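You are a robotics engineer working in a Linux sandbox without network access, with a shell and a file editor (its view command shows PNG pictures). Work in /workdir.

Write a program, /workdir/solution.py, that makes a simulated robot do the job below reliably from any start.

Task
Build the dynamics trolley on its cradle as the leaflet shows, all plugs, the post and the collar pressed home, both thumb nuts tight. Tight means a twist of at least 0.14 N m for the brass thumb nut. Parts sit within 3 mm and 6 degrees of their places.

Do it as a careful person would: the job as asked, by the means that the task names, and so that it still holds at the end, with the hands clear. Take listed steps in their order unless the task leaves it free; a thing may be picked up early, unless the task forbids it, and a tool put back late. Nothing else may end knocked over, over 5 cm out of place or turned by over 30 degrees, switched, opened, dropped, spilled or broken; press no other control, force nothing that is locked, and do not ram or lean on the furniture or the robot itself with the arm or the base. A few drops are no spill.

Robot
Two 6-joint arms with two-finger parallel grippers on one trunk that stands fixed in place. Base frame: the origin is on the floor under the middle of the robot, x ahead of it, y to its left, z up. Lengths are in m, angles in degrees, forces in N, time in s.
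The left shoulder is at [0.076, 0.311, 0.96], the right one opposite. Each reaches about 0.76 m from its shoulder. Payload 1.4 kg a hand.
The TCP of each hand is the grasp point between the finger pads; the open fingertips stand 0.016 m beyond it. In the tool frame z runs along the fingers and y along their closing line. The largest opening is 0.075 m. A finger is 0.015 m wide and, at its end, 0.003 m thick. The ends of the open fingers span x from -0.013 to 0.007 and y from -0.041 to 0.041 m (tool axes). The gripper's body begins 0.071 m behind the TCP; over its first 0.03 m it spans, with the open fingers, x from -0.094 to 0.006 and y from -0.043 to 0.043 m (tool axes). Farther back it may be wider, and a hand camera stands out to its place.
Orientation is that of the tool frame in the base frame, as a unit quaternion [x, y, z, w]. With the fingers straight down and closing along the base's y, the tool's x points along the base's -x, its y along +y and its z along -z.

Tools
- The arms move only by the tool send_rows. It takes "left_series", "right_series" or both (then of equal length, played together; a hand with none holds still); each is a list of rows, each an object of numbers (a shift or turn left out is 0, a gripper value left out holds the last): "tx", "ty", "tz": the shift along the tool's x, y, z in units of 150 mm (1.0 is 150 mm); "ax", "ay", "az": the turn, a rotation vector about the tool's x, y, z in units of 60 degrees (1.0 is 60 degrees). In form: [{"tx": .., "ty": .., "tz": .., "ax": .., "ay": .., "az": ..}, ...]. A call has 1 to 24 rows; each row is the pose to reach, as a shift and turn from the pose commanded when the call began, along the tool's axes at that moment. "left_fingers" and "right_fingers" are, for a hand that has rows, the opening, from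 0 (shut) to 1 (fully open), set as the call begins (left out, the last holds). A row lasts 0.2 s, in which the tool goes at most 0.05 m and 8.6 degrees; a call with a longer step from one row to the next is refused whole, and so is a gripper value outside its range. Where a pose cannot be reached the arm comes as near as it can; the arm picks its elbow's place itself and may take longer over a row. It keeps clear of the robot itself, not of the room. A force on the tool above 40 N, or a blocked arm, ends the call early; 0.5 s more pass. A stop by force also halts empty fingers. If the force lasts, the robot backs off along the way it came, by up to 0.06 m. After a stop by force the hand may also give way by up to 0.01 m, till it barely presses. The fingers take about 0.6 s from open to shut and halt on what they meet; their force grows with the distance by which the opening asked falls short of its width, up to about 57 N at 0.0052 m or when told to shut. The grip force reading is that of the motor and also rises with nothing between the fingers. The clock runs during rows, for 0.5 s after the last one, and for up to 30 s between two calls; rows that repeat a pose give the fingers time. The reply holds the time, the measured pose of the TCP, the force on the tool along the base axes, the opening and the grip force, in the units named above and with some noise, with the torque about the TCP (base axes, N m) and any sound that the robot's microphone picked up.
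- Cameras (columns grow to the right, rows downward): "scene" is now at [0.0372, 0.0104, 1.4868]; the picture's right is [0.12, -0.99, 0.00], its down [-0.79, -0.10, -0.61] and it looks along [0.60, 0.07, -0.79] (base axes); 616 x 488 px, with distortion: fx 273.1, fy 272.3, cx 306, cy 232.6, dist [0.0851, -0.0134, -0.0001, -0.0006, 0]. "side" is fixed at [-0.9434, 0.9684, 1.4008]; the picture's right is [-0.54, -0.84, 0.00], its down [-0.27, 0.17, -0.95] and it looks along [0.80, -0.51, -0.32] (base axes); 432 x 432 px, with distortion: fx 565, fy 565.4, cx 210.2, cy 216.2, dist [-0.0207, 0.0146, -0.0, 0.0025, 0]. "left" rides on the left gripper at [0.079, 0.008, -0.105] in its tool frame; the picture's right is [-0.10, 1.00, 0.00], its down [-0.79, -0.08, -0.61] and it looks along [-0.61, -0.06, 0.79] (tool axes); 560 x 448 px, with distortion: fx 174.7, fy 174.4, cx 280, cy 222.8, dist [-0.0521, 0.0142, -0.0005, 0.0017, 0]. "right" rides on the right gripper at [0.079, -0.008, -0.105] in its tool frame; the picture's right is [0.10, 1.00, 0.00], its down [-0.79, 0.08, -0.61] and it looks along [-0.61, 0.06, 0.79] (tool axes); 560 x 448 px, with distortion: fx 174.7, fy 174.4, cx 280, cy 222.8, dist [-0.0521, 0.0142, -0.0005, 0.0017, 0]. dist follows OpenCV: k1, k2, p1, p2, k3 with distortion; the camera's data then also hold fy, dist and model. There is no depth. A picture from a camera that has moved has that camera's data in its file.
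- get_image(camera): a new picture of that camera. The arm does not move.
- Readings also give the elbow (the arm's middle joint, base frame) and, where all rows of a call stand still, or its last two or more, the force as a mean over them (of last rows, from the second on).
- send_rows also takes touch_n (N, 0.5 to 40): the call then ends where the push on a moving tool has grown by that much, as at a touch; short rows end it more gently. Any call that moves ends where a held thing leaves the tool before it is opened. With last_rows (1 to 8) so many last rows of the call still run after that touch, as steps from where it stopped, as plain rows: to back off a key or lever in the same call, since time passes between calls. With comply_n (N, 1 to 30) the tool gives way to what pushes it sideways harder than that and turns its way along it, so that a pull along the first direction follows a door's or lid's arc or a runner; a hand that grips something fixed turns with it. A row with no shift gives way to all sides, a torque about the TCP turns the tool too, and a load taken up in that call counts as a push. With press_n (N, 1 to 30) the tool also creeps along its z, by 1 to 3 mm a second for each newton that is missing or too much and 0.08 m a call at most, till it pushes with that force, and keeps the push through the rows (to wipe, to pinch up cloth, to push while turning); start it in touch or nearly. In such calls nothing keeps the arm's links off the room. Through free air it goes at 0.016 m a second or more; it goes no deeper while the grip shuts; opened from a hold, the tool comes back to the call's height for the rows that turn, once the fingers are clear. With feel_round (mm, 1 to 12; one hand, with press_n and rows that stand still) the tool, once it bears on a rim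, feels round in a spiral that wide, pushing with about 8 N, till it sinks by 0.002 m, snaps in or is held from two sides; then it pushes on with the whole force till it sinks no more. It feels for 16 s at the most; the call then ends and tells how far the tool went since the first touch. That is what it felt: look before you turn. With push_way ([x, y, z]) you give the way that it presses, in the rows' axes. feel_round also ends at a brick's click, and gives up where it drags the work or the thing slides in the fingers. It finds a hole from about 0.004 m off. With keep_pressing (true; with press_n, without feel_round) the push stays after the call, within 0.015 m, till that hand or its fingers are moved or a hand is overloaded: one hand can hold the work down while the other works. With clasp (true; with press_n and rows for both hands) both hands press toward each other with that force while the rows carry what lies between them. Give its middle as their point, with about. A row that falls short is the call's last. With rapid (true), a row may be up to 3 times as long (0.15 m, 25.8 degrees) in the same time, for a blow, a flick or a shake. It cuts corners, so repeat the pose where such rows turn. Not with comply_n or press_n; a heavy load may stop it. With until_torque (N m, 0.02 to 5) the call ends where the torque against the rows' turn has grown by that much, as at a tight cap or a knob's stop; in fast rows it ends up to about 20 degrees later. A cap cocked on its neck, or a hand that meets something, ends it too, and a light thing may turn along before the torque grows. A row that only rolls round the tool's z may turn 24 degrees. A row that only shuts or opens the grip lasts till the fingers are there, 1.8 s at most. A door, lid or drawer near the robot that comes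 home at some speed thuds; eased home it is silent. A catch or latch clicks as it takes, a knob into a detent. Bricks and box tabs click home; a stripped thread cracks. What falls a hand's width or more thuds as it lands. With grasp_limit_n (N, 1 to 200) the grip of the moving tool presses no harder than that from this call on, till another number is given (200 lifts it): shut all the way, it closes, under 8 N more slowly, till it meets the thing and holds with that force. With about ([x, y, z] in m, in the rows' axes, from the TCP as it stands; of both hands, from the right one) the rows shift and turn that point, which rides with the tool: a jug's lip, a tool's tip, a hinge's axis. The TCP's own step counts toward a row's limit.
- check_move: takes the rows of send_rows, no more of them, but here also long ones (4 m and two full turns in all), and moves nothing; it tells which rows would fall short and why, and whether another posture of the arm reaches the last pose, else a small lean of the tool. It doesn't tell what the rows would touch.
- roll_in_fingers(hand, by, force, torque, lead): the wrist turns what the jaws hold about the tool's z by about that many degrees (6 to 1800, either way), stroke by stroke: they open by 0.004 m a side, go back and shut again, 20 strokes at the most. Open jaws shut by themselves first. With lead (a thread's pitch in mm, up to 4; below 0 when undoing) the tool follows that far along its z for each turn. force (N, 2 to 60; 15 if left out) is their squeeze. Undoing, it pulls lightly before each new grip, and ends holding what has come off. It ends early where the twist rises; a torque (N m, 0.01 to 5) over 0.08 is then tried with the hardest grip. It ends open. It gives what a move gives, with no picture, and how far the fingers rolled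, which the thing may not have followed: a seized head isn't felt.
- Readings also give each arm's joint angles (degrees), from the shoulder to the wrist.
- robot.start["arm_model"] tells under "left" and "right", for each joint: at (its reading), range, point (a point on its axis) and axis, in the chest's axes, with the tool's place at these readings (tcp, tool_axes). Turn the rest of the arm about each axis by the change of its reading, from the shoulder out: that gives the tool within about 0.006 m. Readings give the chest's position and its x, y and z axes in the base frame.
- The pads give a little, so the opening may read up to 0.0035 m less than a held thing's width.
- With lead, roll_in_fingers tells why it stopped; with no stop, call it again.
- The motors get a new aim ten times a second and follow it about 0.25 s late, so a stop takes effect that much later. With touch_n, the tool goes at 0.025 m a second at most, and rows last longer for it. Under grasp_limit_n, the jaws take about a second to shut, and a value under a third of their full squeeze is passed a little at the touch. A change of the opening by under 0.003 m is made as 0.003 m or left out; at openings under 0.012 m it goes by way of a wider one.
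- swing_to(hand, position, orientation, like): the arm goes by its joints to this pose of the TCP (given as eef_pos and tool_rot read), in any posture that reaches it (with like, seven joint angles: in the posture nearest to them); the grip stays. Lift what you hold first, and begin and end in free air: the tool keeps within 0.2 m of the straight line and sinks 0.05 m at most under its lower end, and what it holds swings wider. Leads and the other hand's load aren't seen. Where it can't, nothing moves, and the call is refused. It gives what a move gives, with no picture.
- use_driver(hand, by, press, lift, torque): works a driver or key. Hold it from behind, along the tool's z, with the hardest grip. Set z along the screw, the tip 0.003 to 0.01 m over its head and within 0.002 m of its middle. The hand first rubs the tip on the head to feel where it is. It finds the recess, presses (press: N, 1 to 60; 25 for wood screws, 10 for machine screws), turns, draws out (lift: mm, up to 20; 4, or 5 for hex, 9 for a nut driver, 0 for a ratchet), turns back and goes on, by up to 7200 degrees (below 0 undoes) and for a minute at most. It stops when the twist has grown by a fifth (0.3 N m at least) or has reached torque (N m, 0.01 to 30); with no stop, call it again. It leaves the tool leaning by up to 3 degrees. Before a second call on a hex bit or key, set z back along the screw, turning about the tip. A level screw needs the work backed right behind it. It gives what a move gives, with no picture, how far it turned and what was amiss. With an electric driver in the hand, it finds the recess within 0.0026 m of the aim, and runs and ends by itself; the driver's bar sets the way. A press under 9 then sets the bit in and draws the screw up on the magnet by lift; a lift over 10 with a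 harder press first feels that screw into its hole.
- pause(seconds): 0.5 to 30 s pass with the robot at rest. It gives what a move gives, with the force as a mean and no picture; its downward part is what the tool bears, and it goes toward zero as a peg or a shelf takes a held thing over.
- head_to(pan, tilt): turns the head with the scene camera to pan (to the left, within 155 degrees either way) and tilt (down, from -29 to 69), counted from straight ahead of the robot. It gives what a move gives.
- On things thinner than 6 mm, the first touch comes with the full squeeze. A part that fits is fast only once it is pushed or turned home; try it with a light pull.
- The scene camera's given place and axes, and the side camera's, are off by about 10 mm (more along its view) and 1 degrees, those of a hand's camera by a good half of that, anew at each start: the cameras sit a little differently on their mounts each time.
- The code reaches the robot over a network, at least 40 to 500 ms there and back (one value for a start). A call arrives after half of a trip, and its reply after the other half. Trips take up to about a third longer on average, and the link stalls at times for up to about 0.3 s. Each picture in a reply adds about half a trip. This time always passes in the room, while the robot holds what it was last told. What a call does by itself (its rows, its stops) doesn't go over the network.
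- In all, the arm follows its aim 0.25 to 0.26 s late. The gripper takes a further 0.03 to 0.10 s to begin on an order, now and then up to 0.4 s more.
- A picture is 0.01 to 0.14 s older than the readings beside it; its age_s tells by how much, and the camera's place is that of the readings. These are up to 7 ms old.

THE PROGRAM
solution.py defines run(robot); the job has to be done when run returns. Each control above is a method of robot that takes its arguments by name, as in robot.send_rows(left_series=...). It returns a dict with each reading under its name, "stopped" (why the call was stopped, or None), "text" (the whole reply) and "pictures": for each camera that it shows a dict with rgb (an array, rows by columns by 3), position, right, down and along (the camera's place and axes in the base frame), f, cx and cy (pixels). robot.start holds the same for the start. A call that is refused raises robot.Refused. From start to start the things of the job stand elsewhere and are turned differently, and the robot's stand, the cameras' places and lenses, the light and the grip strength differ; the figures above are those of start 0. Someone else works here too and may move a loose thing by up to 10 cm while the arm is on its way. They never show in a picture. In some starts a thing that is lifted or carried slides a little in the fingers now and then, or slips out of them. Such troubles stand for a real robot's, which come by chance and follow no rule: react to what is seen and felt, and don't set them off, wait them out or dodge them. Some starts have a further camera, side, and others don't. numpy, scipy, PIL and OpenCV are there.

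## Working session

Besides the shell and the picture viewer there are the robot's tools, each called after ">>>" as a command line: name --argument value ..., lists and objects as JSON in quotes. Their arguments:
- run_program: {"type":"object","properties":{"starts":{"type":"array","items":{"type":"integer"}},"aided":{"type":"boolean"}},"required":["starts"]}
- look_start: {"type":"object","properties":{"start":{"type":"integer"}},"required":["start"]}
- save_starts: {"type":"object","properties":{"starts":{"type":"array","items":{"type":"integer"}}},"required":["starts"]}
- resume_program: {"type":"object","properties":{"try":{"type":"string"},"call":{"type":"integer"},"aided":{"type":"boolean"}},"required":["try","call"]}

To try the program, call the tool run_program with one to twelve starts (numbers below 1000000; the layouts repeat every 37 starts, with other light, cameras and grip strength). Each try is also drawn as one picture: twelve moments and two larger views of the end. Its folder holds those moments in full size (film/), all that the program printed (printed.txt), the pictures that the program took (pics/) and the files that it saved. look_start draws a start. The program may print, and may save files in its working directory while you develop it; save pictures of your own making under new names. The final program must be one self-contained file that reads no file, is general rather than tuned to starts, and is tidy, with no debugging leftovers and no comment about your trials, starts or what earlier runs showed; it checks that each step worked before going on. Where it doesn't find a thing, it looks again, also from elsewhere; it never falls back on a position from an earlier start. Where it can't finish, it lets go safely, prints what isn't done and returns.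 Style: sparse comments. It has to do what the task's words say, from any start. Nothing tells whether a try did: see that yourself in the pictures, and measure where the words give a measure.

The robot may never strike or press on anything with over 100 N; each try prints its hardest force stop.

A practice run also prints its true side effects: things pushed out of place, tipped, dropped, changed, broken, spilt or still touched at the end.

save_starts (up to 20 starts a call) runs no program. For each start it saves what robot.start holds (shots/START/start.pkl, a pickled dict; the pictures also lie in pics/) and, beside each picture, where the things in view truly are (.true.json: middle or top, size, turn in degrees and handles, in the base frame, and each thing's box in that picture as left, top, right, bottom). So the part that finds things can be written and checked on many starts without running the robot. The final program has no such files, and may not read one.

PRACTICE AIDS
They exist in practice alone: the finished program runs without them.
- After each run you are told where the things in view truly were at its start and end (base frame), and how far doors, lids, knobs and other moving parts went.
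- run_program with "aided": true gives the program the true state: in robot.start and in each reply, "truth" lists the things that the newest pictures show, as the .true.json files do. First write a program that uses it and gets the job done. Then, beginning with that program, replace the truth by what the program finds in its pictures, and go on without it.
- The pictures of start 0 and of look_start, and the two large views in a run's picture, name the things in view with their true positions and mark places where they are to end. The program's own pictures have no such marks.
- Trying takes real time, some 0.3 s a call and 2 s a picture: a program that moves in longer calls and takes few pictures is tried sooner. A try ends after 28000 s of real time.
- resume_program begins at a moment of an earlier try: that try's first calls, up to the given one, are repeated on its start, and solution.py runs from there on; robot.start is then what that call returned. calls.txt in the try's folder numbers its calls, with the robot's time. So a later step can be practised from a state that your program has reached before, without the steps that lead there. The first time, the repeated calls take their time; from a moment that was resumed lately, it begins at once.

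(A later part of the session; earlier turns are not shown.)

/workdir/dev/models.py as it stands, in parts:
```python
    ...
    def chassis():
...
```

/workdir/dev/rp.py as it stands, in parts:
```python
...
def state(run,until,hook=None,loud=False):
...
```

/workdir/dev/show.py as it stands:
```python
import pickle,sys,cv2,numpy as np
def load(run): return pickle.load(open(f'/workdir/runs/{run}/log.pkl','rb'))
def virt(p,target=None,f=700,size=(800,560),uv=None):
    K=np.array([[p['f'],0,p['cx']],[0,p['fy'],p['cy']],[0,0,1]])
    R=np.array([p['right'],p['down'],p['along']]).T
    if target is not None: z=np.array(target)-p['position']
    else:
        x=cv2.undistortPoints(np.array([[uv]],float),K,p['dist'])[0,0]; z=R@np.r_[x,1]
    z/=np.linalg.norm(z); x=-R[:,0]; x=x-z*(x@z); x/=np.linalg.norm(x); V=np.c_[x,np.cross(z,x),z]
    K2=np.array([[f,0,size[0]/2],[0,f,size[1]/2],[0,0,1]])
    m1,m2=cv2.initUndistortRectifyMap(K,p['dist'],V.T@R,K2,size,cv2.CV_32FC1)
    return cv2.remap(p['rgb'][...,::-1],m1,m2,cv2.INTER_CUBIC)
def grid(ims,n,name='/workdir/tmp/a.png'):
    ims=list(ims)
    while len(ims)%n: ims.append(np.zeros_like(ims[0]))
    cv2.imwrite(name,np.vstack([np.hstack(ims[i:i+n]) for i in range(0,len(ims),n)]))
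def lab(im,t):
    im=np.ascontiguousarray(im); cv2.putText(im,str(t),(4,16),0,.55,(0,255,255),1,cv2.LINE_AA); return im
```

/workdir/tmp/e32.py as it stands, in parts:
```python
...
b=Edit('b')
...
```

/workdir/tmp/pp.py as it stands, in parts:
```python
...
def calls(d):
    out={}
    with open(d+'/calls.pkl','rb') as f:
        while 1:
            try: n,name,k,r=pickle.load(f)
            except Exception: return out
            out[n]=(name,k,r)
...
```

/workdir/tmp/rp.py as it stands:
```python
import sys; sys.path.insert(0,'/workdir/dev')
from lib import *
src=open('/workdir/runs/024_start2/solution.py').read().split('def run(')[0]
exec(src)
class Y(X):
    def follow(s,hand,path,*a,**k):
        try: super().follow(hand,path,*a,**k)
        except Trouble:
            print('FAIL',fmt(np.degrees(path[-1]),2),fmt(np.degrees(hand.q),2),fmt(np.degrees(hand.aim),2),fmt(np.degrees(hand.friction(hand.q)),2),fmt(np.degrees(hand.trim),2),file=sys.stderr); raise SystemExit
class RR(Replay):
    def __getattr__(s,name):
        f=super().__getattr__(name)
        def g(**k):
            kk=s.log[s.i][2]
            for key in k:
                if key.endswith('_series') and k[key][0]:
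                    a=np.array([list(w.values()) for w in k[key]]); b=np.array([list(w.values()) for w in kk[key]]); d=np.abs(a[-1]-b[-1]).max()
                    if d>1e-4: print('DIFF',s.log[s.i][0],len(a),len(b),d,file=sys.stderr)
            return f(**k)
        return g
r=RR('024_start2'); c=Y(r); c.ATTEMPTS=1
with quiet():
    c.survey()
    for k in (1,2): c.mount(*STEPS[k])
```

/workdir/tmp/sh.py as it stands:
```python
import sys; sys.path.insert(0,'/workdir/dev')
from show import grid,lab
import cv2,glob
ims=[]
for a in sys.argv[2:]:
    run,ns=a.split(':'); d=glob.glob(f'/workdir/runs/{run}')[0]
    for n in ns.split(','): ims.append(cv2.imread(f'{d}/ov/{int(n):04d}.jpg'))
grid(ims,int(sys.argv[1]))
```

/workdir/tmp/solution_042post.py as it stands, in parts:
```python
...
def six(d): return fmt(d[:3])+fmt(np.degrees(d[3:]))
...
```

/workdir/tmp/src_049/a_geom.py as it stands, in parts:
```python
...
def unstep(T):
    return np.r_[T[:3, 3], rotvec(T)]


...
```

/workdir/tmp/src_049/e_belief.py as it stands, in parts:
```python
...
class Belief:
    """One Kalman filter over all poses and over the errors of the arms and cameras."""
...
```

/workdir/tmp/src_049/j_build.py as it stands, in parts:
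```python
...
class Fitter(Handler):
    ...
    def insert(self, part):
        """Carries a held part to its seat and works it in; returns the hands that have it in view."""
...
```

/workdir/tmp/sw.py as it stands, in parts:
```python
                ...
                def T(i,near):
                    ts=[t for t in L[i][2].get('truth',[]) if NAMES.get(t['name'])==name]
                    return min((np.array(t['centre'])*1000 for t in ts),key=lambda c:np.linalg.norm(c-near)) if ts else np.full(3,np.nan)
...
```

```bash
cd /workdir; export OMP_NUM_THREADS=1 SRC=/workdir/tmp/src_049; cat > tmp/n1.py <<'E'
import sys; sys.path.insert(0,'/workdir/dev')
from rp import *
d='/workdir/runs/049_start342'
for n in sorted(int(os.path.basename(f)[1:-4]) for f in glob.glob(d+'/s[0-9]*.pkl')):
    c=load(f'{d}/s{n}.pkl')
    P=c.belief.cover; w=np.linalg.eigvalsh(P)
    orth=max(np.abs(b.local[:3,:3].T@b.local[:3,:3]-np.eye(3)).max() for b in c.belief.owners if b.local.shape==(4,4))
    print(n,w.min(),w.max(),orth,six(unstep(c.chassis.local)))
E
python3 tmp/n1.py; cat src/g_cell.py
```

```text
58 -5.212924055401831e-15 225.00000000000023 2.9976021664879227e-15 [-0.5 0.0 0.1][0.2 -0.0 -0.1]
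120 -2.736344675488169e-15 225.00000000000017 6.994405055138486e-15 [-0.6 0.6 0.0][0.2 0.0 -0.2]
163 -3.2514041897676946e-15 225.0000000000004 7.549516567451064e-15 [0.2 0.8 -0.0][0.2 0.1 -0.1]
259 -4.806220761392689e-15 225.00000000000045 1.3100631690576847e-14 [0.2 0.9 0.0][0.2 0.1 -0.0]
334 -1.310935300478866e-17 17.18568043318957 1.2101430968414206e-14 [0.3 0.6 -0.1][0.2 0.0 0.1]
1533 -4.5205518874872005e-15 225.00000000000028 9.636735853746359e-14 [0.4 0.7 -0.0][0.0 -0.1 0.1]
1596 -2.2627986020244785e-15 225.0000000000004 9.603429163007604e-14 [0.4 0.6 0.0][0.0 -0.1 0.0]
1647 -6.6697575559993544e-15 225.0000000000004 9.603429163007604e-14 [-0.5 -0.1 0.0][-0.0 0.1 0.0]
1895 -3.624442919974371e-15 225.0000000000001 9.614531393253856e-14 [-0.0 0.1 0.2][0.3 0.3 0.5]
2242 -2.9565971452777363e-15 225.00000000000017 9.547918011776346e-14 [-0.2 0.6 0.1][0.2 0.1 0.1]
2290 -8.516152540443772e-15 225.0000000000003 9.670042544485113e-14 [-0.2 0.8 0.1][0.2 0.1 0.0]
2342 -2.8353551185758648e-15 225.0000000000001 9.658940314238862e-14 [0.5 1.2 0.1][0.5 0.1 0.1]
2447 -1.322623694312771e-14 225.0000000000004 9.636735853746359e-14 [0.1 1.3 0.2][0.6 0.3 0.3]
2502 -2.7520958460699063e-15 225.00000000000009 9.692247004977617e-14 [0.4 1.6 0.2][0.7 0.2 0.3]
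class Trouble(Exception):
    """A step did not work as meant."""


FAULTS = Trouble, ArithmeticError, ValueError, cv2.error


class Cell:
    """The robot and what it knows of the table: looking, clearances and moves."""

    def __init__(self, robot):
        self.robot, self.belief = robot, Belief()
        self.hands = [Hand(self.belief, name, robot.start) for name in HANDS]
        top, others = room_shapes(520, 0)
        self.table = Body(self.belief, 'table', top, None, at(z=TABLE), spread((0, 0, 1.5), 0))
        self.room = Body(self.belief, 'room', others, None, np.eye(4), np.zeros(6))
        self.head = Body(self.belief, 'scene', None, None, np.eye(4), np.zeros(6))
        self.things, self.current = [], None

    def other(self, hand):
        return self.hands[hand is self.hands[0]]

    def bodies(self):
        return self.hands + self.things + [self.table, self.room]

    def take_picture(self, hand):
        name = hand.name if hand else 'scene'
        picture = Picture(self.robot.get_image(camera=name)['pictures'][name])
        if hand:
            hand.moved_to(hand.chain.solve(picture.stated @ inv(hand.mount)))
            hand.picture = picture
        return picture

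    def look(self, hand, *wanted):
        """Takes a picture with a hand's camera; returns how well each wanted body shows in it."""
        picture = self.take_picture(hand)
        if not hand.held and hand.opening > 20:
            self.belief.fit(picture, hand.camera, self.bodies(), [hand])
        return self.belief.see(picture, hand.camera, self.bodies(), wanted)

    def gaps(self, tools, points, limit, ignore=()):
        """For each tool pose, the least distance of points in its frame to the things around."""
        if len(tools) > 500:
            points = np.broadcast_to(points, (len(tools), *points.shape[-2:]))
            return np.concatenate([self.gaps(tools[k:k + 500], points[k:k + 500], limit, ignore) for k in range(0, len(tools), 500)])
        world = apply(tools, points)
        best = np.full(world.shape[:-2], float(limit))
        low, high = world.reshape(-1, 3).min(0), world.reshape(-1, 3).max(0)
        for body in self.things + [self.table, self.room]:
            if body not in ignore and body.parent not in self.hands:
                T = body.pose
                corners = apply(T, body.shape.corners)
                if (corners.min(0) - limit < high).all() and (corners.max(0) + limit > low).all():
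                    best = np.minimum(best, body.shape.distance(apply(inv(T), world), limit).min(-1))
        return best

    def load_points(self, hand):
        points = hand_points(hand.name, hand.opening)
        return np.vstack([points, apply(hand.held.local, hand.held.shape.skin(5))]) if hand.held else points

    def arms_gap(self, hand, q, other_q, limit, links_only=False):
        """The least distance between the two arms, with what they hold."""
        other = self.other(hand)
        mine, theirs = hand.spheres(q), other.spheres(other_q)
        T, U = hand.pose_at(q), other.pose_at(other_q)
        best = min(limit, norm(mine[:, None] - theirs).min() - 84)
        for arm, tool, balls in ((hand, T, theirs), (other, U, mine)):
            best = min(best, arm.shape.distance(apply(inv(tool), balls), limit + 42).min() - 42)
        if not links_only and norm(T[:3, 3] - U[:3, 3]) < 480:
            points = apply(inv(U) @ T, self.load_points(hand))
            best = min(best, other.shape.distance(points, limit).min())
            if other.held:
                best = min(best, other.held.shape.distance(apply(inv(other.held.local), points), limit).min())
        return best

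    def clearance(self, hand, path, limit):
        links = self.room.shape.distance(np.array([hand.spheres(q)[4:] for q in path]), limit + 50).min(1) - 50
        return np.minimum(links, self.gaps(np.array([hand.pose_at(q) for q in path]), self.load_points(hand), limit))

    def is_free(self, hand, path, margin):
        """Whether a path keeps a margin to everything, or draws clear of what is closer at its ends."""
        other = self.other(hand).q
        tips = np.array([apply(hand.pose_at(q), [(0, 0, 30), (90, 0, -110), (-90, 0, -80)]) for q in path])
        run = np.r_[0, np.cumsum(norm(np.diff(tips, axis=0)).max(1) + 1e-6)]

        def keeps(gap, limit, spacing):
            along = np.linspace(0, run[-1], int(run[-1] / spacing) + 2)
            gaps = gap(np.array([np.interp(along, run, joint) for joint in path.T]).T, limit)
            ends = np.minimum(gaps[0] + 0.25 * np.maximum(along - 25, 0), gaps[-1] + 0.25 * np.maximum(along[::-1] - 25, 0))
            return (gaps >= np.minimum(ends, limit) - 1.5).all()

        return (hand.chain.room(path, EASE).min() > min(hand.chain.room(path[0], EASE), 0) - 0.5
                and all(keeps(functools.partial(self.clearance, hand), margin, spacing) for spacing in (40, 9))
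                and keeps(lambda qs, limit: np.array([self.arms_gap(hand, q, other, limit) for q in qs]), margin + 10, 22))

    def call(self, control, **arguments):
        try:
            reply = control(**arguments)
        except self.robot.Refused as refusal:
            raise Trouble(f'a move was refused: {refusal}') from None
        if self.current and 'snap' in (reply.get('heard') or ''):
            self.current.snapped = True
        for hand in self.hands:
            hand.read(reply)
        return reply

    def send(self, hand, aims, opening=None, **options):
        """Plays joint aims as rows."""
        if not np.isfinite(aims).all():
            raise Trouble(f'the {hand.name} arm cannot reach')
        scale = np.repeat([150, np.pi / 3], 3)
        if opening is not None:
            hand.asked = float(np.clip(opening, 0, 75))
            options[hand.name + '_fingers'] = hand.asked / 75
        rows, last = [], hand.aim
        low, high = hand.chain.bounds(21)
        for aim in np.clip(aims, low + 0.005, high - 0.005):
            d = unstep(inv(hand.chain.pose(last)) @ hand.chain.pose(aim))
            count = int(max(norm(d[:3]) / 42, np.degrees(norm(d[3:])) / 7.8)) + 1
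            rows += list(np.linspace(last, aim, count + 1)[1:])
            last = aim
        for first in range(0, len(rows), 24):
            back, part = inv(hand.chain.pose(hand.aim)), rows[first:first + 24]
            series = [dict(zip(('tx', 'ty', 'tz', 'ax', 'ay', 'az'), (unstep(back @ hand.chain.pose(q)) / scale).tolist()))
                      for q in part]
            reply = self.call(self.robot.send_rows, **{hand.name + '_series': series}, **options)
            hand.aim = part[-1]
            if reply['stopped']:
                for each in self.hands:
                    each.aim, each.synced = each.q, False
                hand.emptied = 'left the tool' in reply['stopped']
                raise Trouble(f'the {hand.name} arm stopped: {reply["stopped"]}')
            if 'out of reach' in reply['text']:
                hand.synced = False
                raise Trouble(f'the {hand.name} arm fell short')
        return reply

    def relax(self, hand, opening=None, **options):
        """Takes the load off the joints where they stand, and works the fingers."""
        self.send(hand, [hand.q + hand.bias] * 2, opening, **options)

    def follow(self, hand, path, rest=1, free=True, **options):
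        """Draws the joints along a path; in free air their friction is learnt from where they end."""
        before, last = hand.q, path[-2] if len(path) > 1 else hand.q
        if np.abs(path[-1] - last).max() > np.radians(2):
            path = path[:-1] + [last + (path[-1] - last) * share for share in (0.5, 0.75, 0.9, 1)]
        aims = hand.lead(path)
        self.send(hand, aims + aims[-1:] * rest, **options)
        goal = hand.pose_at(path[-1])
        if free and hand.synced and (norm(goal[:3, 3] - hand.pose[:3, 3]) > 20 or angle(goal, hand.pose) > 5):
            hand.synced = False
            raise Trouble(f'the {hand.name} arm is held up')
        pull = (hand.aim - hand.bias - path[-1]) / hand.friction(path[-1])
        moved = (np.abs(pull) > 0.99) & (np.abs(hand.q - before) > np.radians(0.1))
        miss = np.clip(path[-1] - hand.q, -0.008, 0.008) * moved * (free and hand.q[2] > np.radians(48))
        hand.drag = np.clip(hand.drag + 0.15 * miss * pull, 0.001, 0.02)
        hand.trim = hand.trim + 0.12 * miss

    def slide(self, hand, T, pace=12.0, **options):
        """Moves the tool in a straight line, as far as the arm allows."""
        start = hand.pose
        count = int(max(norm(T[:3, 3] - start[:3, 3]), 3 * angle(start, T)) / pace) + 1
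        self.follow(hand, [hand.nearest(blend(start, T, (k + 1) / count)) for k in range(count)], **options)

    def route(self, hand, goal, detours=27, margin=22):
        """A free path of the joints to the goal, or None."""
        def raised(q, height):
            for lift in (height, height / 2, 0):
                T = at(z=lift) @ hand.pose_at(q)
                if lift == 0 or hand.room(T) > 0:
                    return hand.joints(T)

        def backed(q):
            T = hand.pose_at(q) @ at(z=-70)
            return hand.joints(T) if hand.room(T) > 0 else q

        tops = [[raised(hand.q, h), raised(goal, h)] for h in (60, 140)] + [[backed(hand.q), backed(goal)]]
        ways = [[]] + tops + [[a, hand.home, b] for a, b in tops]
        ways += [[tops[k % 3][0], (hand.q + goal + hand.home) / 3 + self.belief.random.normal(0, 0.3, 6), tops[k // 3 % 3][1]]
                 for k in range(detours)]
        for way in ways:
            path = [hand.q]
            for q in way + [goal]:
                A, B = hand.pose_at(path[-1]), hand.pose_at(q)
                size = max(norm(A[:3, 3] - B[:3, 3]) / 28, angle(A, B) / 6, np.degrees(np.abs(q - path[-1]).max()) / 6)
                path += list(np.linspace(path[-1], q, int(size) + 2)[1:])
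            if self.is_free(hand, np.array(path), margin):
                return path[1:]
        return None

    def travel(self, hand, goal, opening=None, shoo=True):
        """Goes to a pose or to joint angles through free air; shoo sends the other arm out of the way if need be."""
        if goal.ndim == 2:
            pose, goal = goal, hand.nearest(goal)
            if norm((hand.pose_at(goal) - pose)[:3, 3]) > 15:
                raise Trouble(f'the {hand.name} arm cannot reach')
        other = self.other(hand)
        path = self.route(hand, goal) if not shoo or self.arms_gap(hand, goal, other.q, 22) >= 22 else None
        if path is None and shoo and np.abs(other.q - other.home).max() > 0.1:
            away = self.route(other, other.home) or self.route(other, other.home, margin=9)
            if away:
                self.follow(other, away)
            path = self.route(hand, goal)
        path = path or self.route(hand, goal, margin=9)
        if path is None:
            raise Trouble(f'the {hand.name} arm has no free way')
        self.follow(hand, path, opening=opening)
        if not hand.synced and min(self.clearance(hand, [hand.q], 25)[0], self.arms_gap(hand, hand.q, other.q, 25)) >= 20:
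            self.swing(hand, goal)

    def swing(self, hand, q):
        """An absolute move, after which the commanded pose is known again."""
        T = hand.chain.pose(q)
        self.call(self.robot.swing_to, hand=hand.name, position=(T[:3, 3] / 1000).tolist(),
                  orientation=Rotation.from_matrix(T[:3, :3]).as_quat().tolist(), like=np.insert(np.degrees(q), 2, 0).tolist())
        hand.aim, hand.synced = q, True

    def settle(self, hand, T, point, slack, tries=7):
        """Creeps to the pose till a point that rides with the tool is within slack; returns the miss in slacks.

        Its miss is counted after the shoulder alone has brought it to the right height."""
        local = apply(inv(T), point)
        for left in range(tries, -1, -1):
            now = hand.pose
            J = hand.jacobian(apply(now, local))
            weights = np.eye(6)
            weights[:2, 2] = -J[:2, 1] / J[2, 1]
            weights /= slack[:, None]
            miss = weights @ np.r_[point - apply(now, local), rotvec(T[:3, :3] @ now[:3, :3].T)]
            size = max(norm(miss[:2]), np.abs(miss[2:]).max())
            if size < 1 or not left:
                return size
            # Each joint that moves may stick or jump, so as few as possible do.
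            options = []
            for use in itertools.product((False, True), repeat=6):
                A = weights @ J * use
                change = np.linalg.solve(A.T @ A + np.eye(6) * 300, A.T @ miss)
                if any(use) and hand.chain.room(hand.q + change, EASE) > min(hand.chain.room(hand.q, EASE), 1) - 0.1:
                    scatter = np.hypot(hand.SCATTER, 0.25 * change)
                    options.append((((miss - A @ change) ** 2).sum() + ((A * scatter) ** 2).sum(), change))
            if not options:
                return size
            self.jog(hand, min(options, key=lambda option: option[0])[1])

    def jog(self, hand, change):
        """Moves joints by a little. Small steps are made as short pulses, which do not overshoot."""
        way, size, before = np.sign(change), np.abs(change), hand.q
        rest = hand.q + hand.bias
        pulsed = (size < np.radians(0.45)) & (np.arange(6) > 0)
        first = rest + way * (hand.friction(hand.q) + np.where(pulsed, hand.stiction + 1.6 * size, size))
        then = np.where(pulsed, rest + change, first)
        self.send(hand, [np.where(way != 0, aim, hand.aim) for aim in (first, then)])
        short = np.clip(size - (hand.q - before) * way, -0.004, 0.004) * np.abs(way)
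        hand.stiction = np.clip(hand.stiction + 0.8 * short * pulsed, -0.003, 0.012)
        hand.drag = np.clip(hand.drag + 0.4 * short * ~pulsed * (short < 0.7 * size), 0.001, 0.02)

    def push_aim(self, hand, force, point):
        load = hand.jacobian(point)[:3].T @ force / hand.STIFFNESS
        return hand.q + hand.bias + load + np.sign(load) * np.minimum(np.abs(load), hand.friction(hand.q))

    def push(self, hand, force, point):
        """Leans on what the hand touches, with a force at a point."""
        goal = self.push_aim(hand, force, point)
        count = int(np.degrees(np.abs(goal - hand.aim).max()) / 4) + 1
        self.send(hand, list(np.linspace(hand.aim, goal, count + 1)[1:]) + [goal])
```

```bash
cd /workdir && cat src/f_hand.py; sed -n 1,58p src/a_geom.py
```

```text
EASE = 12


class Hand:
    """One arm. Its joints trail their aim by their friction, and they and its base truly stand off their readings."""

    STIFFNESS = np.array([66, 66, 66, 9.5, 9.5, 9.5]) * 1000
    DRIFT = np.radians([0.17, 0.17, 0.2, 0.4, 0.35, 0.3])
    SCATTER = np.radians([0.07, 0.08, 0.09, 0.07, 0.06, 0.06])

    def __init__(self, belief, name, start):
        self.belief, self.name, self.side = belief, name, 1 if name == 'left' else -1
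        self.chain = Chain(start['arm_model'][name], np.array(start['chest position']))
        self.parent, self.local = None, np.zeros(15)
        self.slot = belief.enrol(self, np.r_[np.radians([0.6, 0.8, 0.8, 3.5, 3.5, 3.5]), self.DRIFT, 3.5, 3.5, 3.5])
        # The readings are about right at the fingertips in a middle posture, whatever the joints' errors.
        middle = at(380, 300 * self.side, 830) @ turn(EY, 180)
        self.shifts = np.c_[-self.chain.jacobian(self.chain.solve(middle), middle[:3, 3])[:3], np.zeros((3, 6)), np.eye(3)]
        self.q = np.radians(start[name + '_joint angles'])[self.chain.used]
        self.read(start)
        self.picture = Picture(start['pictures'][name])
        self.mount = inv(self.chain.pose(self.q)) @ self.picture.stated
        self.camera = Body(belief, name, None, self, self.mount, spread((3.5, 3.5, 7), 0.5))
        self.aim, self.synced, self.asked = self.q, False, self.opening
        self.drag, self.trim = np.radians([0.22, 0.22, 0.17, 0.4, 0.55, 0.6]), np.radians([-0.08, -0.17, -0.1, 0, 0, 0])
        self.stiction = np.radians([0, 0.35, 0.25, 0.15, 0.1, 0.2])
        self.held, self.width, self.emptied, self._cache = None, 0, False, (None, None)
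        self.home = self.chain.solve(at(290, 450 * self.side, 980) @ turn(EY, 180))

    @property
    def error(self):
        return self.local[:6] + self.local[6:12]

    @property
    def base(self):
        return at(*self.shifts @ self.local)

    @property
    def pose(self):
        key = np.r_[self.q, self.local]
        if not np.array_equal(key, self._cache[0]):
            self._cache = key, self.pose_at(self.q)
        return self._cache[1]

    @property
    def bias(self):
        """How far off the aim has to lie for the joints to bear no load but what the hand carries."""
        if not self.held or self.held.parent is not self:
            return self.trim
        return self.trim + self.held.kind.weight * self.jacobian(self.held.middle)[2] / self.STIFFNESS

    @property
    def shape(self):
        return hand_shape(self.name, round(self.opening * 4) / 4)

    def loosen(self):
        """Allows for the bending of a loaded arm."""
        own = self.slot.start + np.arange(6, 12)
        self.belief.cover[own, own] += (2.5 * self.DRIFT) ** 2

    def nudge(self, change):
        self.local = self.local + change

    def twists(self):
        out = np.zeros((6, len(self.belief.cover)))
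        out[:, self.slot] = np.c_[np.tile(self.jacobian(np.zeros(3)), 2), np.zeros((6, 3))] + np.eye(6, 3) @ self.shifts
        return out

    def jacobian(self, point):
        return self.chain.jacobian(self.q + self.error, point - self.base[:3, 3])

    def joints(self, T):
        return self.chain.solve(inv(self.base) @ T) - self.error

    def pose_at(self, q):
        return self.base @ self.chain.pose(q + self.error)

    def room(self, T, ease=0):
        return self.chain.room(self.joints(T), ease)

    def nearest(self, T):
        """Joint angles for a pose, or for the nearest one within reach."""
        if self.room(T, EASE) >= 1.5:
            return self.joints(T)

        def miss(q):
            return unstep(inv(T) @ self.pose_at(q)) * np.repeat([1, 120], 3)

        low, high = self.chain.bounds(EASE)
        return least_squares(miss, np.clip(self.q, low + 0.03, high - 0.03), bounds=(low + 0.026, high - 0.026)).x

    def read(self, reply):
        """Takes a reply's readings; the tool's pose and the elbow refine the rounded joint angles."""
        def value(key):
            return np.array(reply[f'{self.name}_{key}'])

        q = np.radians(value('joint angles'))[self.chain.used]
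        T, points, axes = self.chain.frames(q)
        J = self.chain.jacobian(q, T[:3, 3])
        elbow = np.cross(axes, points[2] - points).T * (np.arange(6) < 2)
        gap = np.r_[np.zeros(6), (value('eef_pos') * 1000 - T[:3, 3]) / 0.08, (value('elbow') * 1000 - points[2]) / 0.15,
                    rotvec(Rotation.from_quat(value('tool_rot')).as_matrix() @ T[:3, :3].T) / 9e-4]
        A = np.vstack([np.eye(6) / 6e-4, J[:3] / 0.08, elbow / 0.15, J[3:] / 9e-4])
        self.moved_to(q + np.linalg.lstsq(A, gap, rcond=None)[0])
        self.opening, self.force, self.torque = float(value('opening')) * 1000, value('ft_force'), value('ft_torque')

    def moved_to(self, q):
        """Part of the arm's error changes with its posture, and is forgotten as it moves."""
        keep = np.exp(-np.degrees(np.abs(q - self.q).max()) / 25)
        own, cover = self.slot.start + np.arange(6, 12), self.belief.cover
        cover[own] *= keep
        cover[:, own] *= keep
        cover[own, own] += (1 - keep ** 2) * self.DRIFT ** 2
        self.q, self.local = q, self.local * np.repeat([1, keep, 1], (6, 6, 3))

    def friction(self, q):
        """How far each joint trails its aim; that grows with the weight it bears."""
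        T, points, axes = self.chain.frames(q)
        middles = np.array([points[1:3].mean(0), points[2:4].mean(0), points[4], apply(T, (-30, 0, -100))])
        torques = (np.cross(middles - points[:, None], EZ) * axes[:, None]).sum(2)
        borne = np.arange(4) >= np.array([0, 0, 1, 2, 3, 3])[:, None]
        return self.drag + 0.11 * np.abs(torques * borne @ (9.8, 11.8, 7.8, 8.8)) / self.STIFFNESS

    def lead(self, path):
        """Aims that draw the joints along a path against their friction."""
        aims, last = [], self.q
        pull = np.clip((self.aim - self.bias - self.q) / self.friction(self.q), -1, 1)
        for q in path:
            pull = np.clip(pull + (q - last) / np.radians(0.08), -1, 1)
            aims.append(q + self.bias + pull * self.friction(q))
            last = q
        return aims

    def spheres(self, q):
        """Middles of balls of radius 42 that cover the arm's links."""
        points = apply(self.base, self.chain.frames(q + self.error)[1])
        return np.vstack([points[0]] + [np.linspace(points[j], points[j + 1], n) for j, n in ((1, 7), (2, 7), (3, 3))])
"""Builds the dynamics trolley. Lengths are in mm, poses are 4 x 4 matrices."""
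import bisect
import collections
import contextlib
import functools
import heapq
import itertools

import cv2
import numpy as np
from scipy.optimize import least_squares
from scipy.spatial import ConvexHull
from scipy.spatial.transform import Rotation

EX, EY, EZ = np.eye(3)
HANDS = ('left', 'right')


def at(x=0.0, y=0.0, z=0.0):
    T = np.eye(4)
    T[:3, 3] = x, y, z
    return T


def step(d):
    """The pose for a shift d[:3] and a rotation vector d[3:]."""
    T = at(*d[:3])
    T[:3, :3] = cv2.Rodrigues(np.array(d[3:], float))[0]
    return T


def rotvec(R):
    w = np.array([R[2, 1] - R[1, 2], R[0, 2] - R[2, 0], R[1, 0] - R[0, 1]]) / 2
    s, c = np.linalg.norm(w), (R[0, 0] + R[1, 1] + R[2, 2] - 1) / 2
    if s > 1e-6:
        return w * np.arctan2(s, c) / s
    return w if c > 0 else Rotation.from_matrix(R[:3, :3]).as_rotvec()


def unstep(T):
    return np.r_[T[:3, 3], rotvec(T)]


def turn(axis, degrees):
    return step(np.r_[0, 0, 0, np.asarray(axis) * np.radians(degrees)])


def inv(T):
    out = T.copy()
    out[..., :3, :3] = np.swapaxes(T[..., :3, :3], -1, -2)
    out[..., :3, 3:] = -out[..., :3, :3] @ T[..., :3, 3:]
    return out


def apply(T, points):
    if T.ndim == 2:
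        return np.asarray(points) @ T[:3, :3].T + T[:3, 3]
    return points @ np.swapaxes(T[..., :3, :3], -1, -2) + T[..., None, :3, 3]
```

```bash
cd /workdir && export OMP_NUM_THREADS=1 SRC=/workdir/tmp/src_049; cat > tmp/n2.py <<'E'
import sys; sys.path.insert(0,'/workdir/dev')
from rp import *
ofit=Belief.fit
def fit(s,picture,camera,bodies,group):
    r=ofit(s,picture,camera,bodies,group)
    if C[0].robot.n>=2555: print([g.name for g in group],np.isfinite(s.cover).all(),[o.name for o in s.owners if not np.isfinite(o.local).all()],file=sys.stderr)
    return r
Belief.fit=fit; C=[]
import warnings; warnings.simplefilter('error')
try: c=state('049_start342',2556,C.append)
except Exception: traceback.print_exc()
E
python3 tmp/n2.py 2>&1 | tail -30; cat runs/049_start342/printed.txt | head -20
```

```text
  File "/workdir/tmp/src_049/l_run.py", line 130, in fit
    eyes = self.bring(part, attempt) if not part.seated else []
           ~~~~~~~~~~^^^^^^^^^^^^^^^
  File "/workdir/tmp/src_049/l_run.py", line 57, in bring
    eyes = self.insert(part)
  File "/workdir/tmp/src_049/j_build.py", line 355, in insert
    return self.press_home(part)
           ~~~~~~~~~~~~~~~^^^^^^
  File "/workdir/dev/lib.py", line 118, in press_home
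    r=super().press_home(part); s.say('HOME',part.name,part.snapped,s.state(part)); return r
  File "/workdir/tmp/src_049/j_build.py", line 566, in press_home
    self.study([hand], part, *self.family(self.cradle))
    ~~~~~~~~~~^^^^^^^^^^^^^^^^^^^^^^^^^^^^^^^^^^^^^^^^^
  File "/workdir/tmp/src_049/j_build.py", line 174, in study
    self.look(eye, *(body for body in others if body is not eye))
    ~~~~~~~~~^^^^^^^^^^^^^^^^^^^^^^^^^^^^^^^^^^^^^^^^^^^^^^^^^^^^
  File "/workdir/dev/lib.py", line 76, in look
    sc=super().look(hand,*wanted); s.compare()
  File "/workdir/tmp/src_049/g_cell.py", line 39, in look
    return self.belief.see(picture, hand.camera, self.bodies(), wanted)
           ~~~~~~~~~~~~~~~^^^^^^^^^^^^^^^^^^^^^^^^^^^^^^^^^^^^^^^^^^^^^
  File "/workdir/tmp/src_049/e_belief.py", line 129, in see
    scores.update(self.fit(picture, camera, bodies, group))
                  ~~~~~~~~^^^^^^^^^^^^^^^^^^^^^^^^^^^^^^^^
  File "/workdir/tmp/n2.py", line 5, in fit
    r=ofit(s,picture,camera,bodies,group)
  File "/workdir/tmp/src_049/e_belief.py", line 74, in fit
    saved, anchor, n = self.save(), group[0], len(self.cover)
                                    ~~~~~^^^
IndexError: list index out of range
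art)
  File "solution.py", line 2249, in insert
    return self.press_home(part)
           ~~~~~~~~~~~~~~~^^^^^^
  File "solution.py", line 2915, in press_home
    r=super().press_home(part); s.say('HOME',part.name,part.snapped,s.state(part)); return r
  File "solution.py", line 2460, in press_home
    self.study([hand], part, *self.family(self.cradle))
    ~~~~~~~~~~^^^^^^^^^^^^^^^^^^^^^^^^^^^^^^^^^^^^^^^^^
  File "solution.py", line 2068, in study
    self.look(eye, *(body for body in others if body is not eye))
    ~~~~~~~~~^^^^^^^^^^^^^^^^^^^^^^^^^^^^^^^^^^^^^^^^^^^^^^^^^^^^
  File "solution.py", line 2873, in look
    sc=super().look(hand,*wanted); s.compare()
  File "solution.py", line 1028, in look
    return self.belief.see(picture, hand.camera, self.bodies(), wanted)
           ~~~~~~~~~~~~~~~^^^^^^^^^^^^^^^^^^^^^^^^^^^^^^^^^^^^^^^^^^^^^
  File "solution.py", line 801, in see
    scores.update(self.fit(picture, camera, bodies, group))
                  ~~~~~~~~^^^^^^^^^^^^^^^^^^^^^^^^^^^^^^^^
```

```bash
cd /workdir && export OMP_NUM_THREADS=1 SRC=/workdir/tmp/src_049; python3 tmp/n2.py 2>&1 | head -5; cat src/d_chain.py; python3 - <<'E'
import sys; sys.path.insert(0,'/workdir/dev')
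from rp import *
L=calls('/workdir/runs/049_start342')
for n in range(2526,2556):
    nm,k,r=L[n]; print(n,nm,r.get('right_joint angles'),r.get('right_eef_pos'),r.get('right_ft_force'))
E
```

```text
Exception ignored in: <_io.FileIO name='/workdir/runs/049_start342/start.pkl' mode='rb' closefd=True>
Traceback (most recent call last):
  File "/workdir/dev/lib.py", line 222, in __init__
    s.start=pickle.load(open(s.d+'/start.pkl','rb')) if os.path.exists(s.d+'/start.pkl') else None
ResourceWarning: unclosed file <_io.BufferedReader name='/workdir/runs/049_start342/start.pkl'>
class Chain:
    """The kinematics of one arm."""

    STRAIGHT = np.radians([0, 0, 90, 0, 90, 0])

    def __init__(self, model, chest):
        self.used = norm(np.array(model['axis'])) > 0.5
        self.limits = np.radians(model['range'])[self.used]
        # Turned farther inward, the arm meets the neck.
        self.limits[0, 1] = np.radians(64)
        self.zero = np.radians(model['at'])[self.used]
        self.points = (np.array(model['point'])[self.used] + chest) * 1000
        self.axes = unit(np.array(model['axis'])[self.used])
        self.tool = at(*(np.array(model['tcp']) + chest) * 1000)
        self.tool[:3, :3] = Rotation.from_matrix(np.transpose(model['tool_axes'])).as_matrix()
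        self.tool, self.points, self.axes = self.frames(self.STRAIGHT)
        self.zero = self.STRAIGHT
        self.signs = np.sign((self.axes * [EZ, -EY, -EY, -EY, EZ, EX]).sum(1))
        self.wrist = np.r_[self.points[4, :2], self.points[5, 2]]

    def frames(self, q):
        """The tool's pose, and a point on each joint's axis with its direction."""
        R, t = np.eye(3), np.zeros(3)
        points, axes = np.empty((2, 6, 3))
        for j, (point, axis) in enumerate(zip(self.points, self.axes)):
            points[j], axes[j] = R @ point + t, R @ axis
            R = R @ cv2.Rodrigues(axis * (q[j] - self.zero[j]))[0]
            t = points[j] - R @ point
        T = at(*t)
        T[:3, :3] = R
        return T @ self.tool, points, axes

    def pose(self, q):
        return self.frames(q)[0]

    def jacobian(self, q, point=np.zeros(3)):
        """Shift of a point that rides with the tool, and the tool's turn, for each joint."""
        _, points, axes = self.frames(q)
        return np.vstack([np.cross(axes, point - points).T, axes.T])

    def solve(self, T):
        """Joint angles for one or many poses; NaN where the arm is too short."""
        D = T @ inv(self.tool)
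        ahead, side = D[..., :3, 0], D[..., :3, 1]
        wrist = D[..., :3, :3] @ self.wrist + D[..., :3, 3]
        flat = (wrist - self.points[0])[..., :2] @ [1, 1j]
        yaw = np.angle(flat)
        aim = ahead[..., :2] @ [1, 1j] * np.exp(-1j * yaw)
        pitch = np.arctan2(ahead[..., 2], aim.real)
        shoulder, elbow, hand, end = np.vstack([self.points[1:4], self.wrist])[:, ::2] @ [1, 1j]
        upper, fore = elbow - shoulder, hand - elbow
        goal = self.points[0, 0] + np.abs(flat) + 1j * wrist[..., 2] - shoulder - (end - hand) * np.exp(1j * pitch)
        cosine = (np.abs(goal) ** 2 - abs(upper) ** 2 - abs(fore) ** 2) / (2 * abs(upper * fore))
        bend = -np.arccos(np.where(np.abs(cosine) <= 1, cosine, np.nan)) - np.angle(fore / upper)
        with np.errstate(invalid='ignore'):
            lift = np.angle(goal / (upper + fore * np.exp(1j * bend)))
        up = np.stack([-np.sin(pitch) * np.cos(yaw), -np.sin(pitch) * np.sin(yaw), np.cos(pitch)], -1)
        roll = np.arctan2((side * up).sum(-1), (side * np.cross(up, ahead)).sum(-1))
        angles = np.stack([yaw, lift, bend, pitch - lift - bend, np.arcsin(np.clip(aim.imag, -1, 1)), roll], -1)
        return self.STRAIGHT + ((angles + np.pi) % (2 * np.pi) - np.pi) * self.signs

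    def bounds(self, ease=0):
        """The joints' ranges without the awkward postures; ease lets a posture be so much more awkward."""
        low = np.array([-100, -60, 30, -90, 15, -180]) - ease * np.array([1, 1, 0.6, 1, 1, 1])
        high = np.array([100, 110, 160, 90, 165, 180]) + ease
        return np.maximum(self.limits[:, 0], np.radians(low)), np.minimum(self.limits[:, 1], np.radians(high))

    def room(self, q, ease=0):
        """Degrees left to the nearest bound."""
        low, high = self.bounds(ease)
        return np.nan_to_num(np.degrees(np.minimum(q - low, high - q).min(-1)), nan=-99.0)
2526 send_rows [43.0, 65.1, 0.0, 41.4, 27.4, 120.9, 35.2] [0.5804, 0.098, 0.8734] [-6.3, -4.4, 0.8]
2527 get_image None None None
2528 get_image None None None
2529 send_rows [42.9, 64.9, 0.0, 40.8, 27.6, 120.9, 35.4] [0.5826, 0.0987, 0.8802] [3.4, 4.6, -0.9]
2530 send_rows [42.8, 64.6, 0.0, 41.5, 28.6, 120.7, 35.5] [0.5793, 0.0946, 0.8758] [2.6, 2.4, -1.4]
2531 send_rows [42.7, 64.4, 0.0, 39.5, 28.9, 120.4, 35.6] [0.5837, 0.0984, 0.8902] [3.6, 4.4, -0.2]
2532 send_rows [42.7, 65.4, 0.0, 39.5, 28.8, 119.9, 35.8] [0.5823, 0.0987, 0.879] [-1.1, 0.6, 0.3]
2533 send_rows [42.6, 65.4, 0.0, 39.5, 30.6, 119.6, 35.8] [0.5779, 0.0956, 0.8747] [-2.3, -2.6, 0.7]
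2534 send_rows [42.5, 65.4, 0.0, 38.1, 29.9, 119.6, 35.7] [0.5839, 0.0989, 0.8859] [-6.0, -5.6, -1.9]
2535 send_rows [42.6, 65.5, 0.0, 37.7, 31.5, 119.0, 36.1] [0.5795, 0.0989, 0.884] [-1.6, 0.2, -0.4]
2536 send_rows [42.5, 67.7, 0.0, 35.6, 31.4, 119.1, 35.9] [0.5831, 0.1006, 0.874] [-7.0, -6.3, 2.4]
2537 send_rows [41.9, 68.0, 0.0, 34.3, 32.9, 118.8, 35.8] [0.5858, 0.0948, 0.8748] [-6.6, -5.7, -0.7]
2538 send_rows [42.1, 68.6, 0.0, 33.1, 33.7, 118.8, 35.8] [0.5851, 0.0964, 0.8749] [-6.5, -6.0, -1.1]
2539 send_rows [42.2, 68.7, 0.0, 33.2, 33.6, 118.7, 35.7] [0.5841, 0.0973, 0.8737] [1.2, 1.4, 2.1]
2540 send_rows [42.3, 68.7, 0.0, 33.2, 33.6, 118.7, 35.7] [0.5835, 0.0982, 0.8737] [-0.1, -0.1, 0.8]
2541 send_rows [42.3, 68.7, 0.0, 33.2, 33.6, 118.7, 35.6] [0.5828, 0.0989, 0.8737] [1.1, -0.9, 2.4]
2542 send_rows [42.3, 68.7, 0.0, 33.2, 33.6, 118.8, 35.6] [0.5829, 0.0988, 0.8737] [-3.6, -5.0, 1.0]
2543 send_rows [42.4, 68.7, 0.0, 33.2, 33.6, 118.8, 35.6] [0.5823, 0.0994, 0.8738] [1.7, -0.2, 2.0]
2544 send_rows [42.5, 68.7, 0.0, 33.2, 33.6, 118.9, 35.6] [0.5823, 0.0994, 0.8737] [-1.1, -4.1, -0.4]
2545 send_rows [42.1, 68.7, 0.0, 33.2, 33.6, 118.9, 35.4] [0.5852, 0.0958, 0.8736] [2.0, 2.1, 2.4]
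2546 send_rows [41.9, 69.7, 0.0, 32.3, 34.1, 118.1, 35.3] [0.5846, 0.0963, 0.8669] [-5.2, -4.0, 8.5]
2547 get_image None None None
2548 send_rows [41.9, 69.7, 0.0, 32.2, 34.2, 118.0, 35.2] [0.5848, 0.0963, 0.8668] [-5.6, -3.6, 8.6]
2549 send_rows [41.9, 71.0, 0.0, 30.5, 35.4, 117.7, 35.1] [0.5839, 0.0964, 0.8608] [-4.7, -2.5, 15.0]
2550 send_rows [41.9, 73.1, 0.0, 27.5, 37.2, 117.6, 35.0] [0.5836, 0.0962, 0.8541] [-3.8, -2.4, 19.3]
2551 send_rows [42.2, 75.2, 0.0, 23.0, 39.5, 117.6, 35.0] [0.5827, 0.1006, 0.8549] [-3.2, -5.8, 21.8]
2552 send_rows [41.5, 77.3, 0.0, 18.8, 41.6, 118.0, 34.6] [0.5895, 0.0933, 0.8555] [-6.3, 2.0, 21.7]
2553 send_rows [42.8, 82.2, 0.0, 11.4, 47.4, 117.4, 35.6] [0.5729, 0.1008, 0.8362] [-4.6, 0.9, 1.7]
2554 send_rows [42.2, 78.4, 0.0, 15.4, 43.9, 118.5, 35.0] [0.5852, 0.0982, 0.8608] [-2.0, -1.5, 7.6]
2555 get_image None None None
```

```bash
cd /workdir && python3 tmp/sh.py 3 049_start338:44,45,67,70,74,75 049_start344:75,76; grep -h "REVIEW wheel\|HOME wheel" runs/0{33,36,37,49}_*/log.txt | grep REVIEW | awk '{print $6,$7,$8,$9}' | sort -t']' -k2 -n | tail -14
```

```text
0.67 [0.4 0.1 0.2]1
0.69 [-0.0 -0.2 0.2]1
0.69 [-0.2 0.1 -0.8]1
0.69 [-0.3 -0.2 -1.2]1
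0.69 [0.3 0.2 0.3]1
0.70 [-0.5 -0.2 0.2]1
0.71 [-0.2 0.4 -0.1]1
0.71 [-0.6 0.1 -1.4]1
0.54 [-0.2 -1.5 -1.9]2
0.72 [-0.6 0.4 -1.3]2
0.69 [1.9 0.7 -3.8]5
0.70 [1.2 -1.3 -4.1]5
0.66 [-3.4 -0.3 3.0]6
0.62 [1.3 -0.1 3.2]7
```

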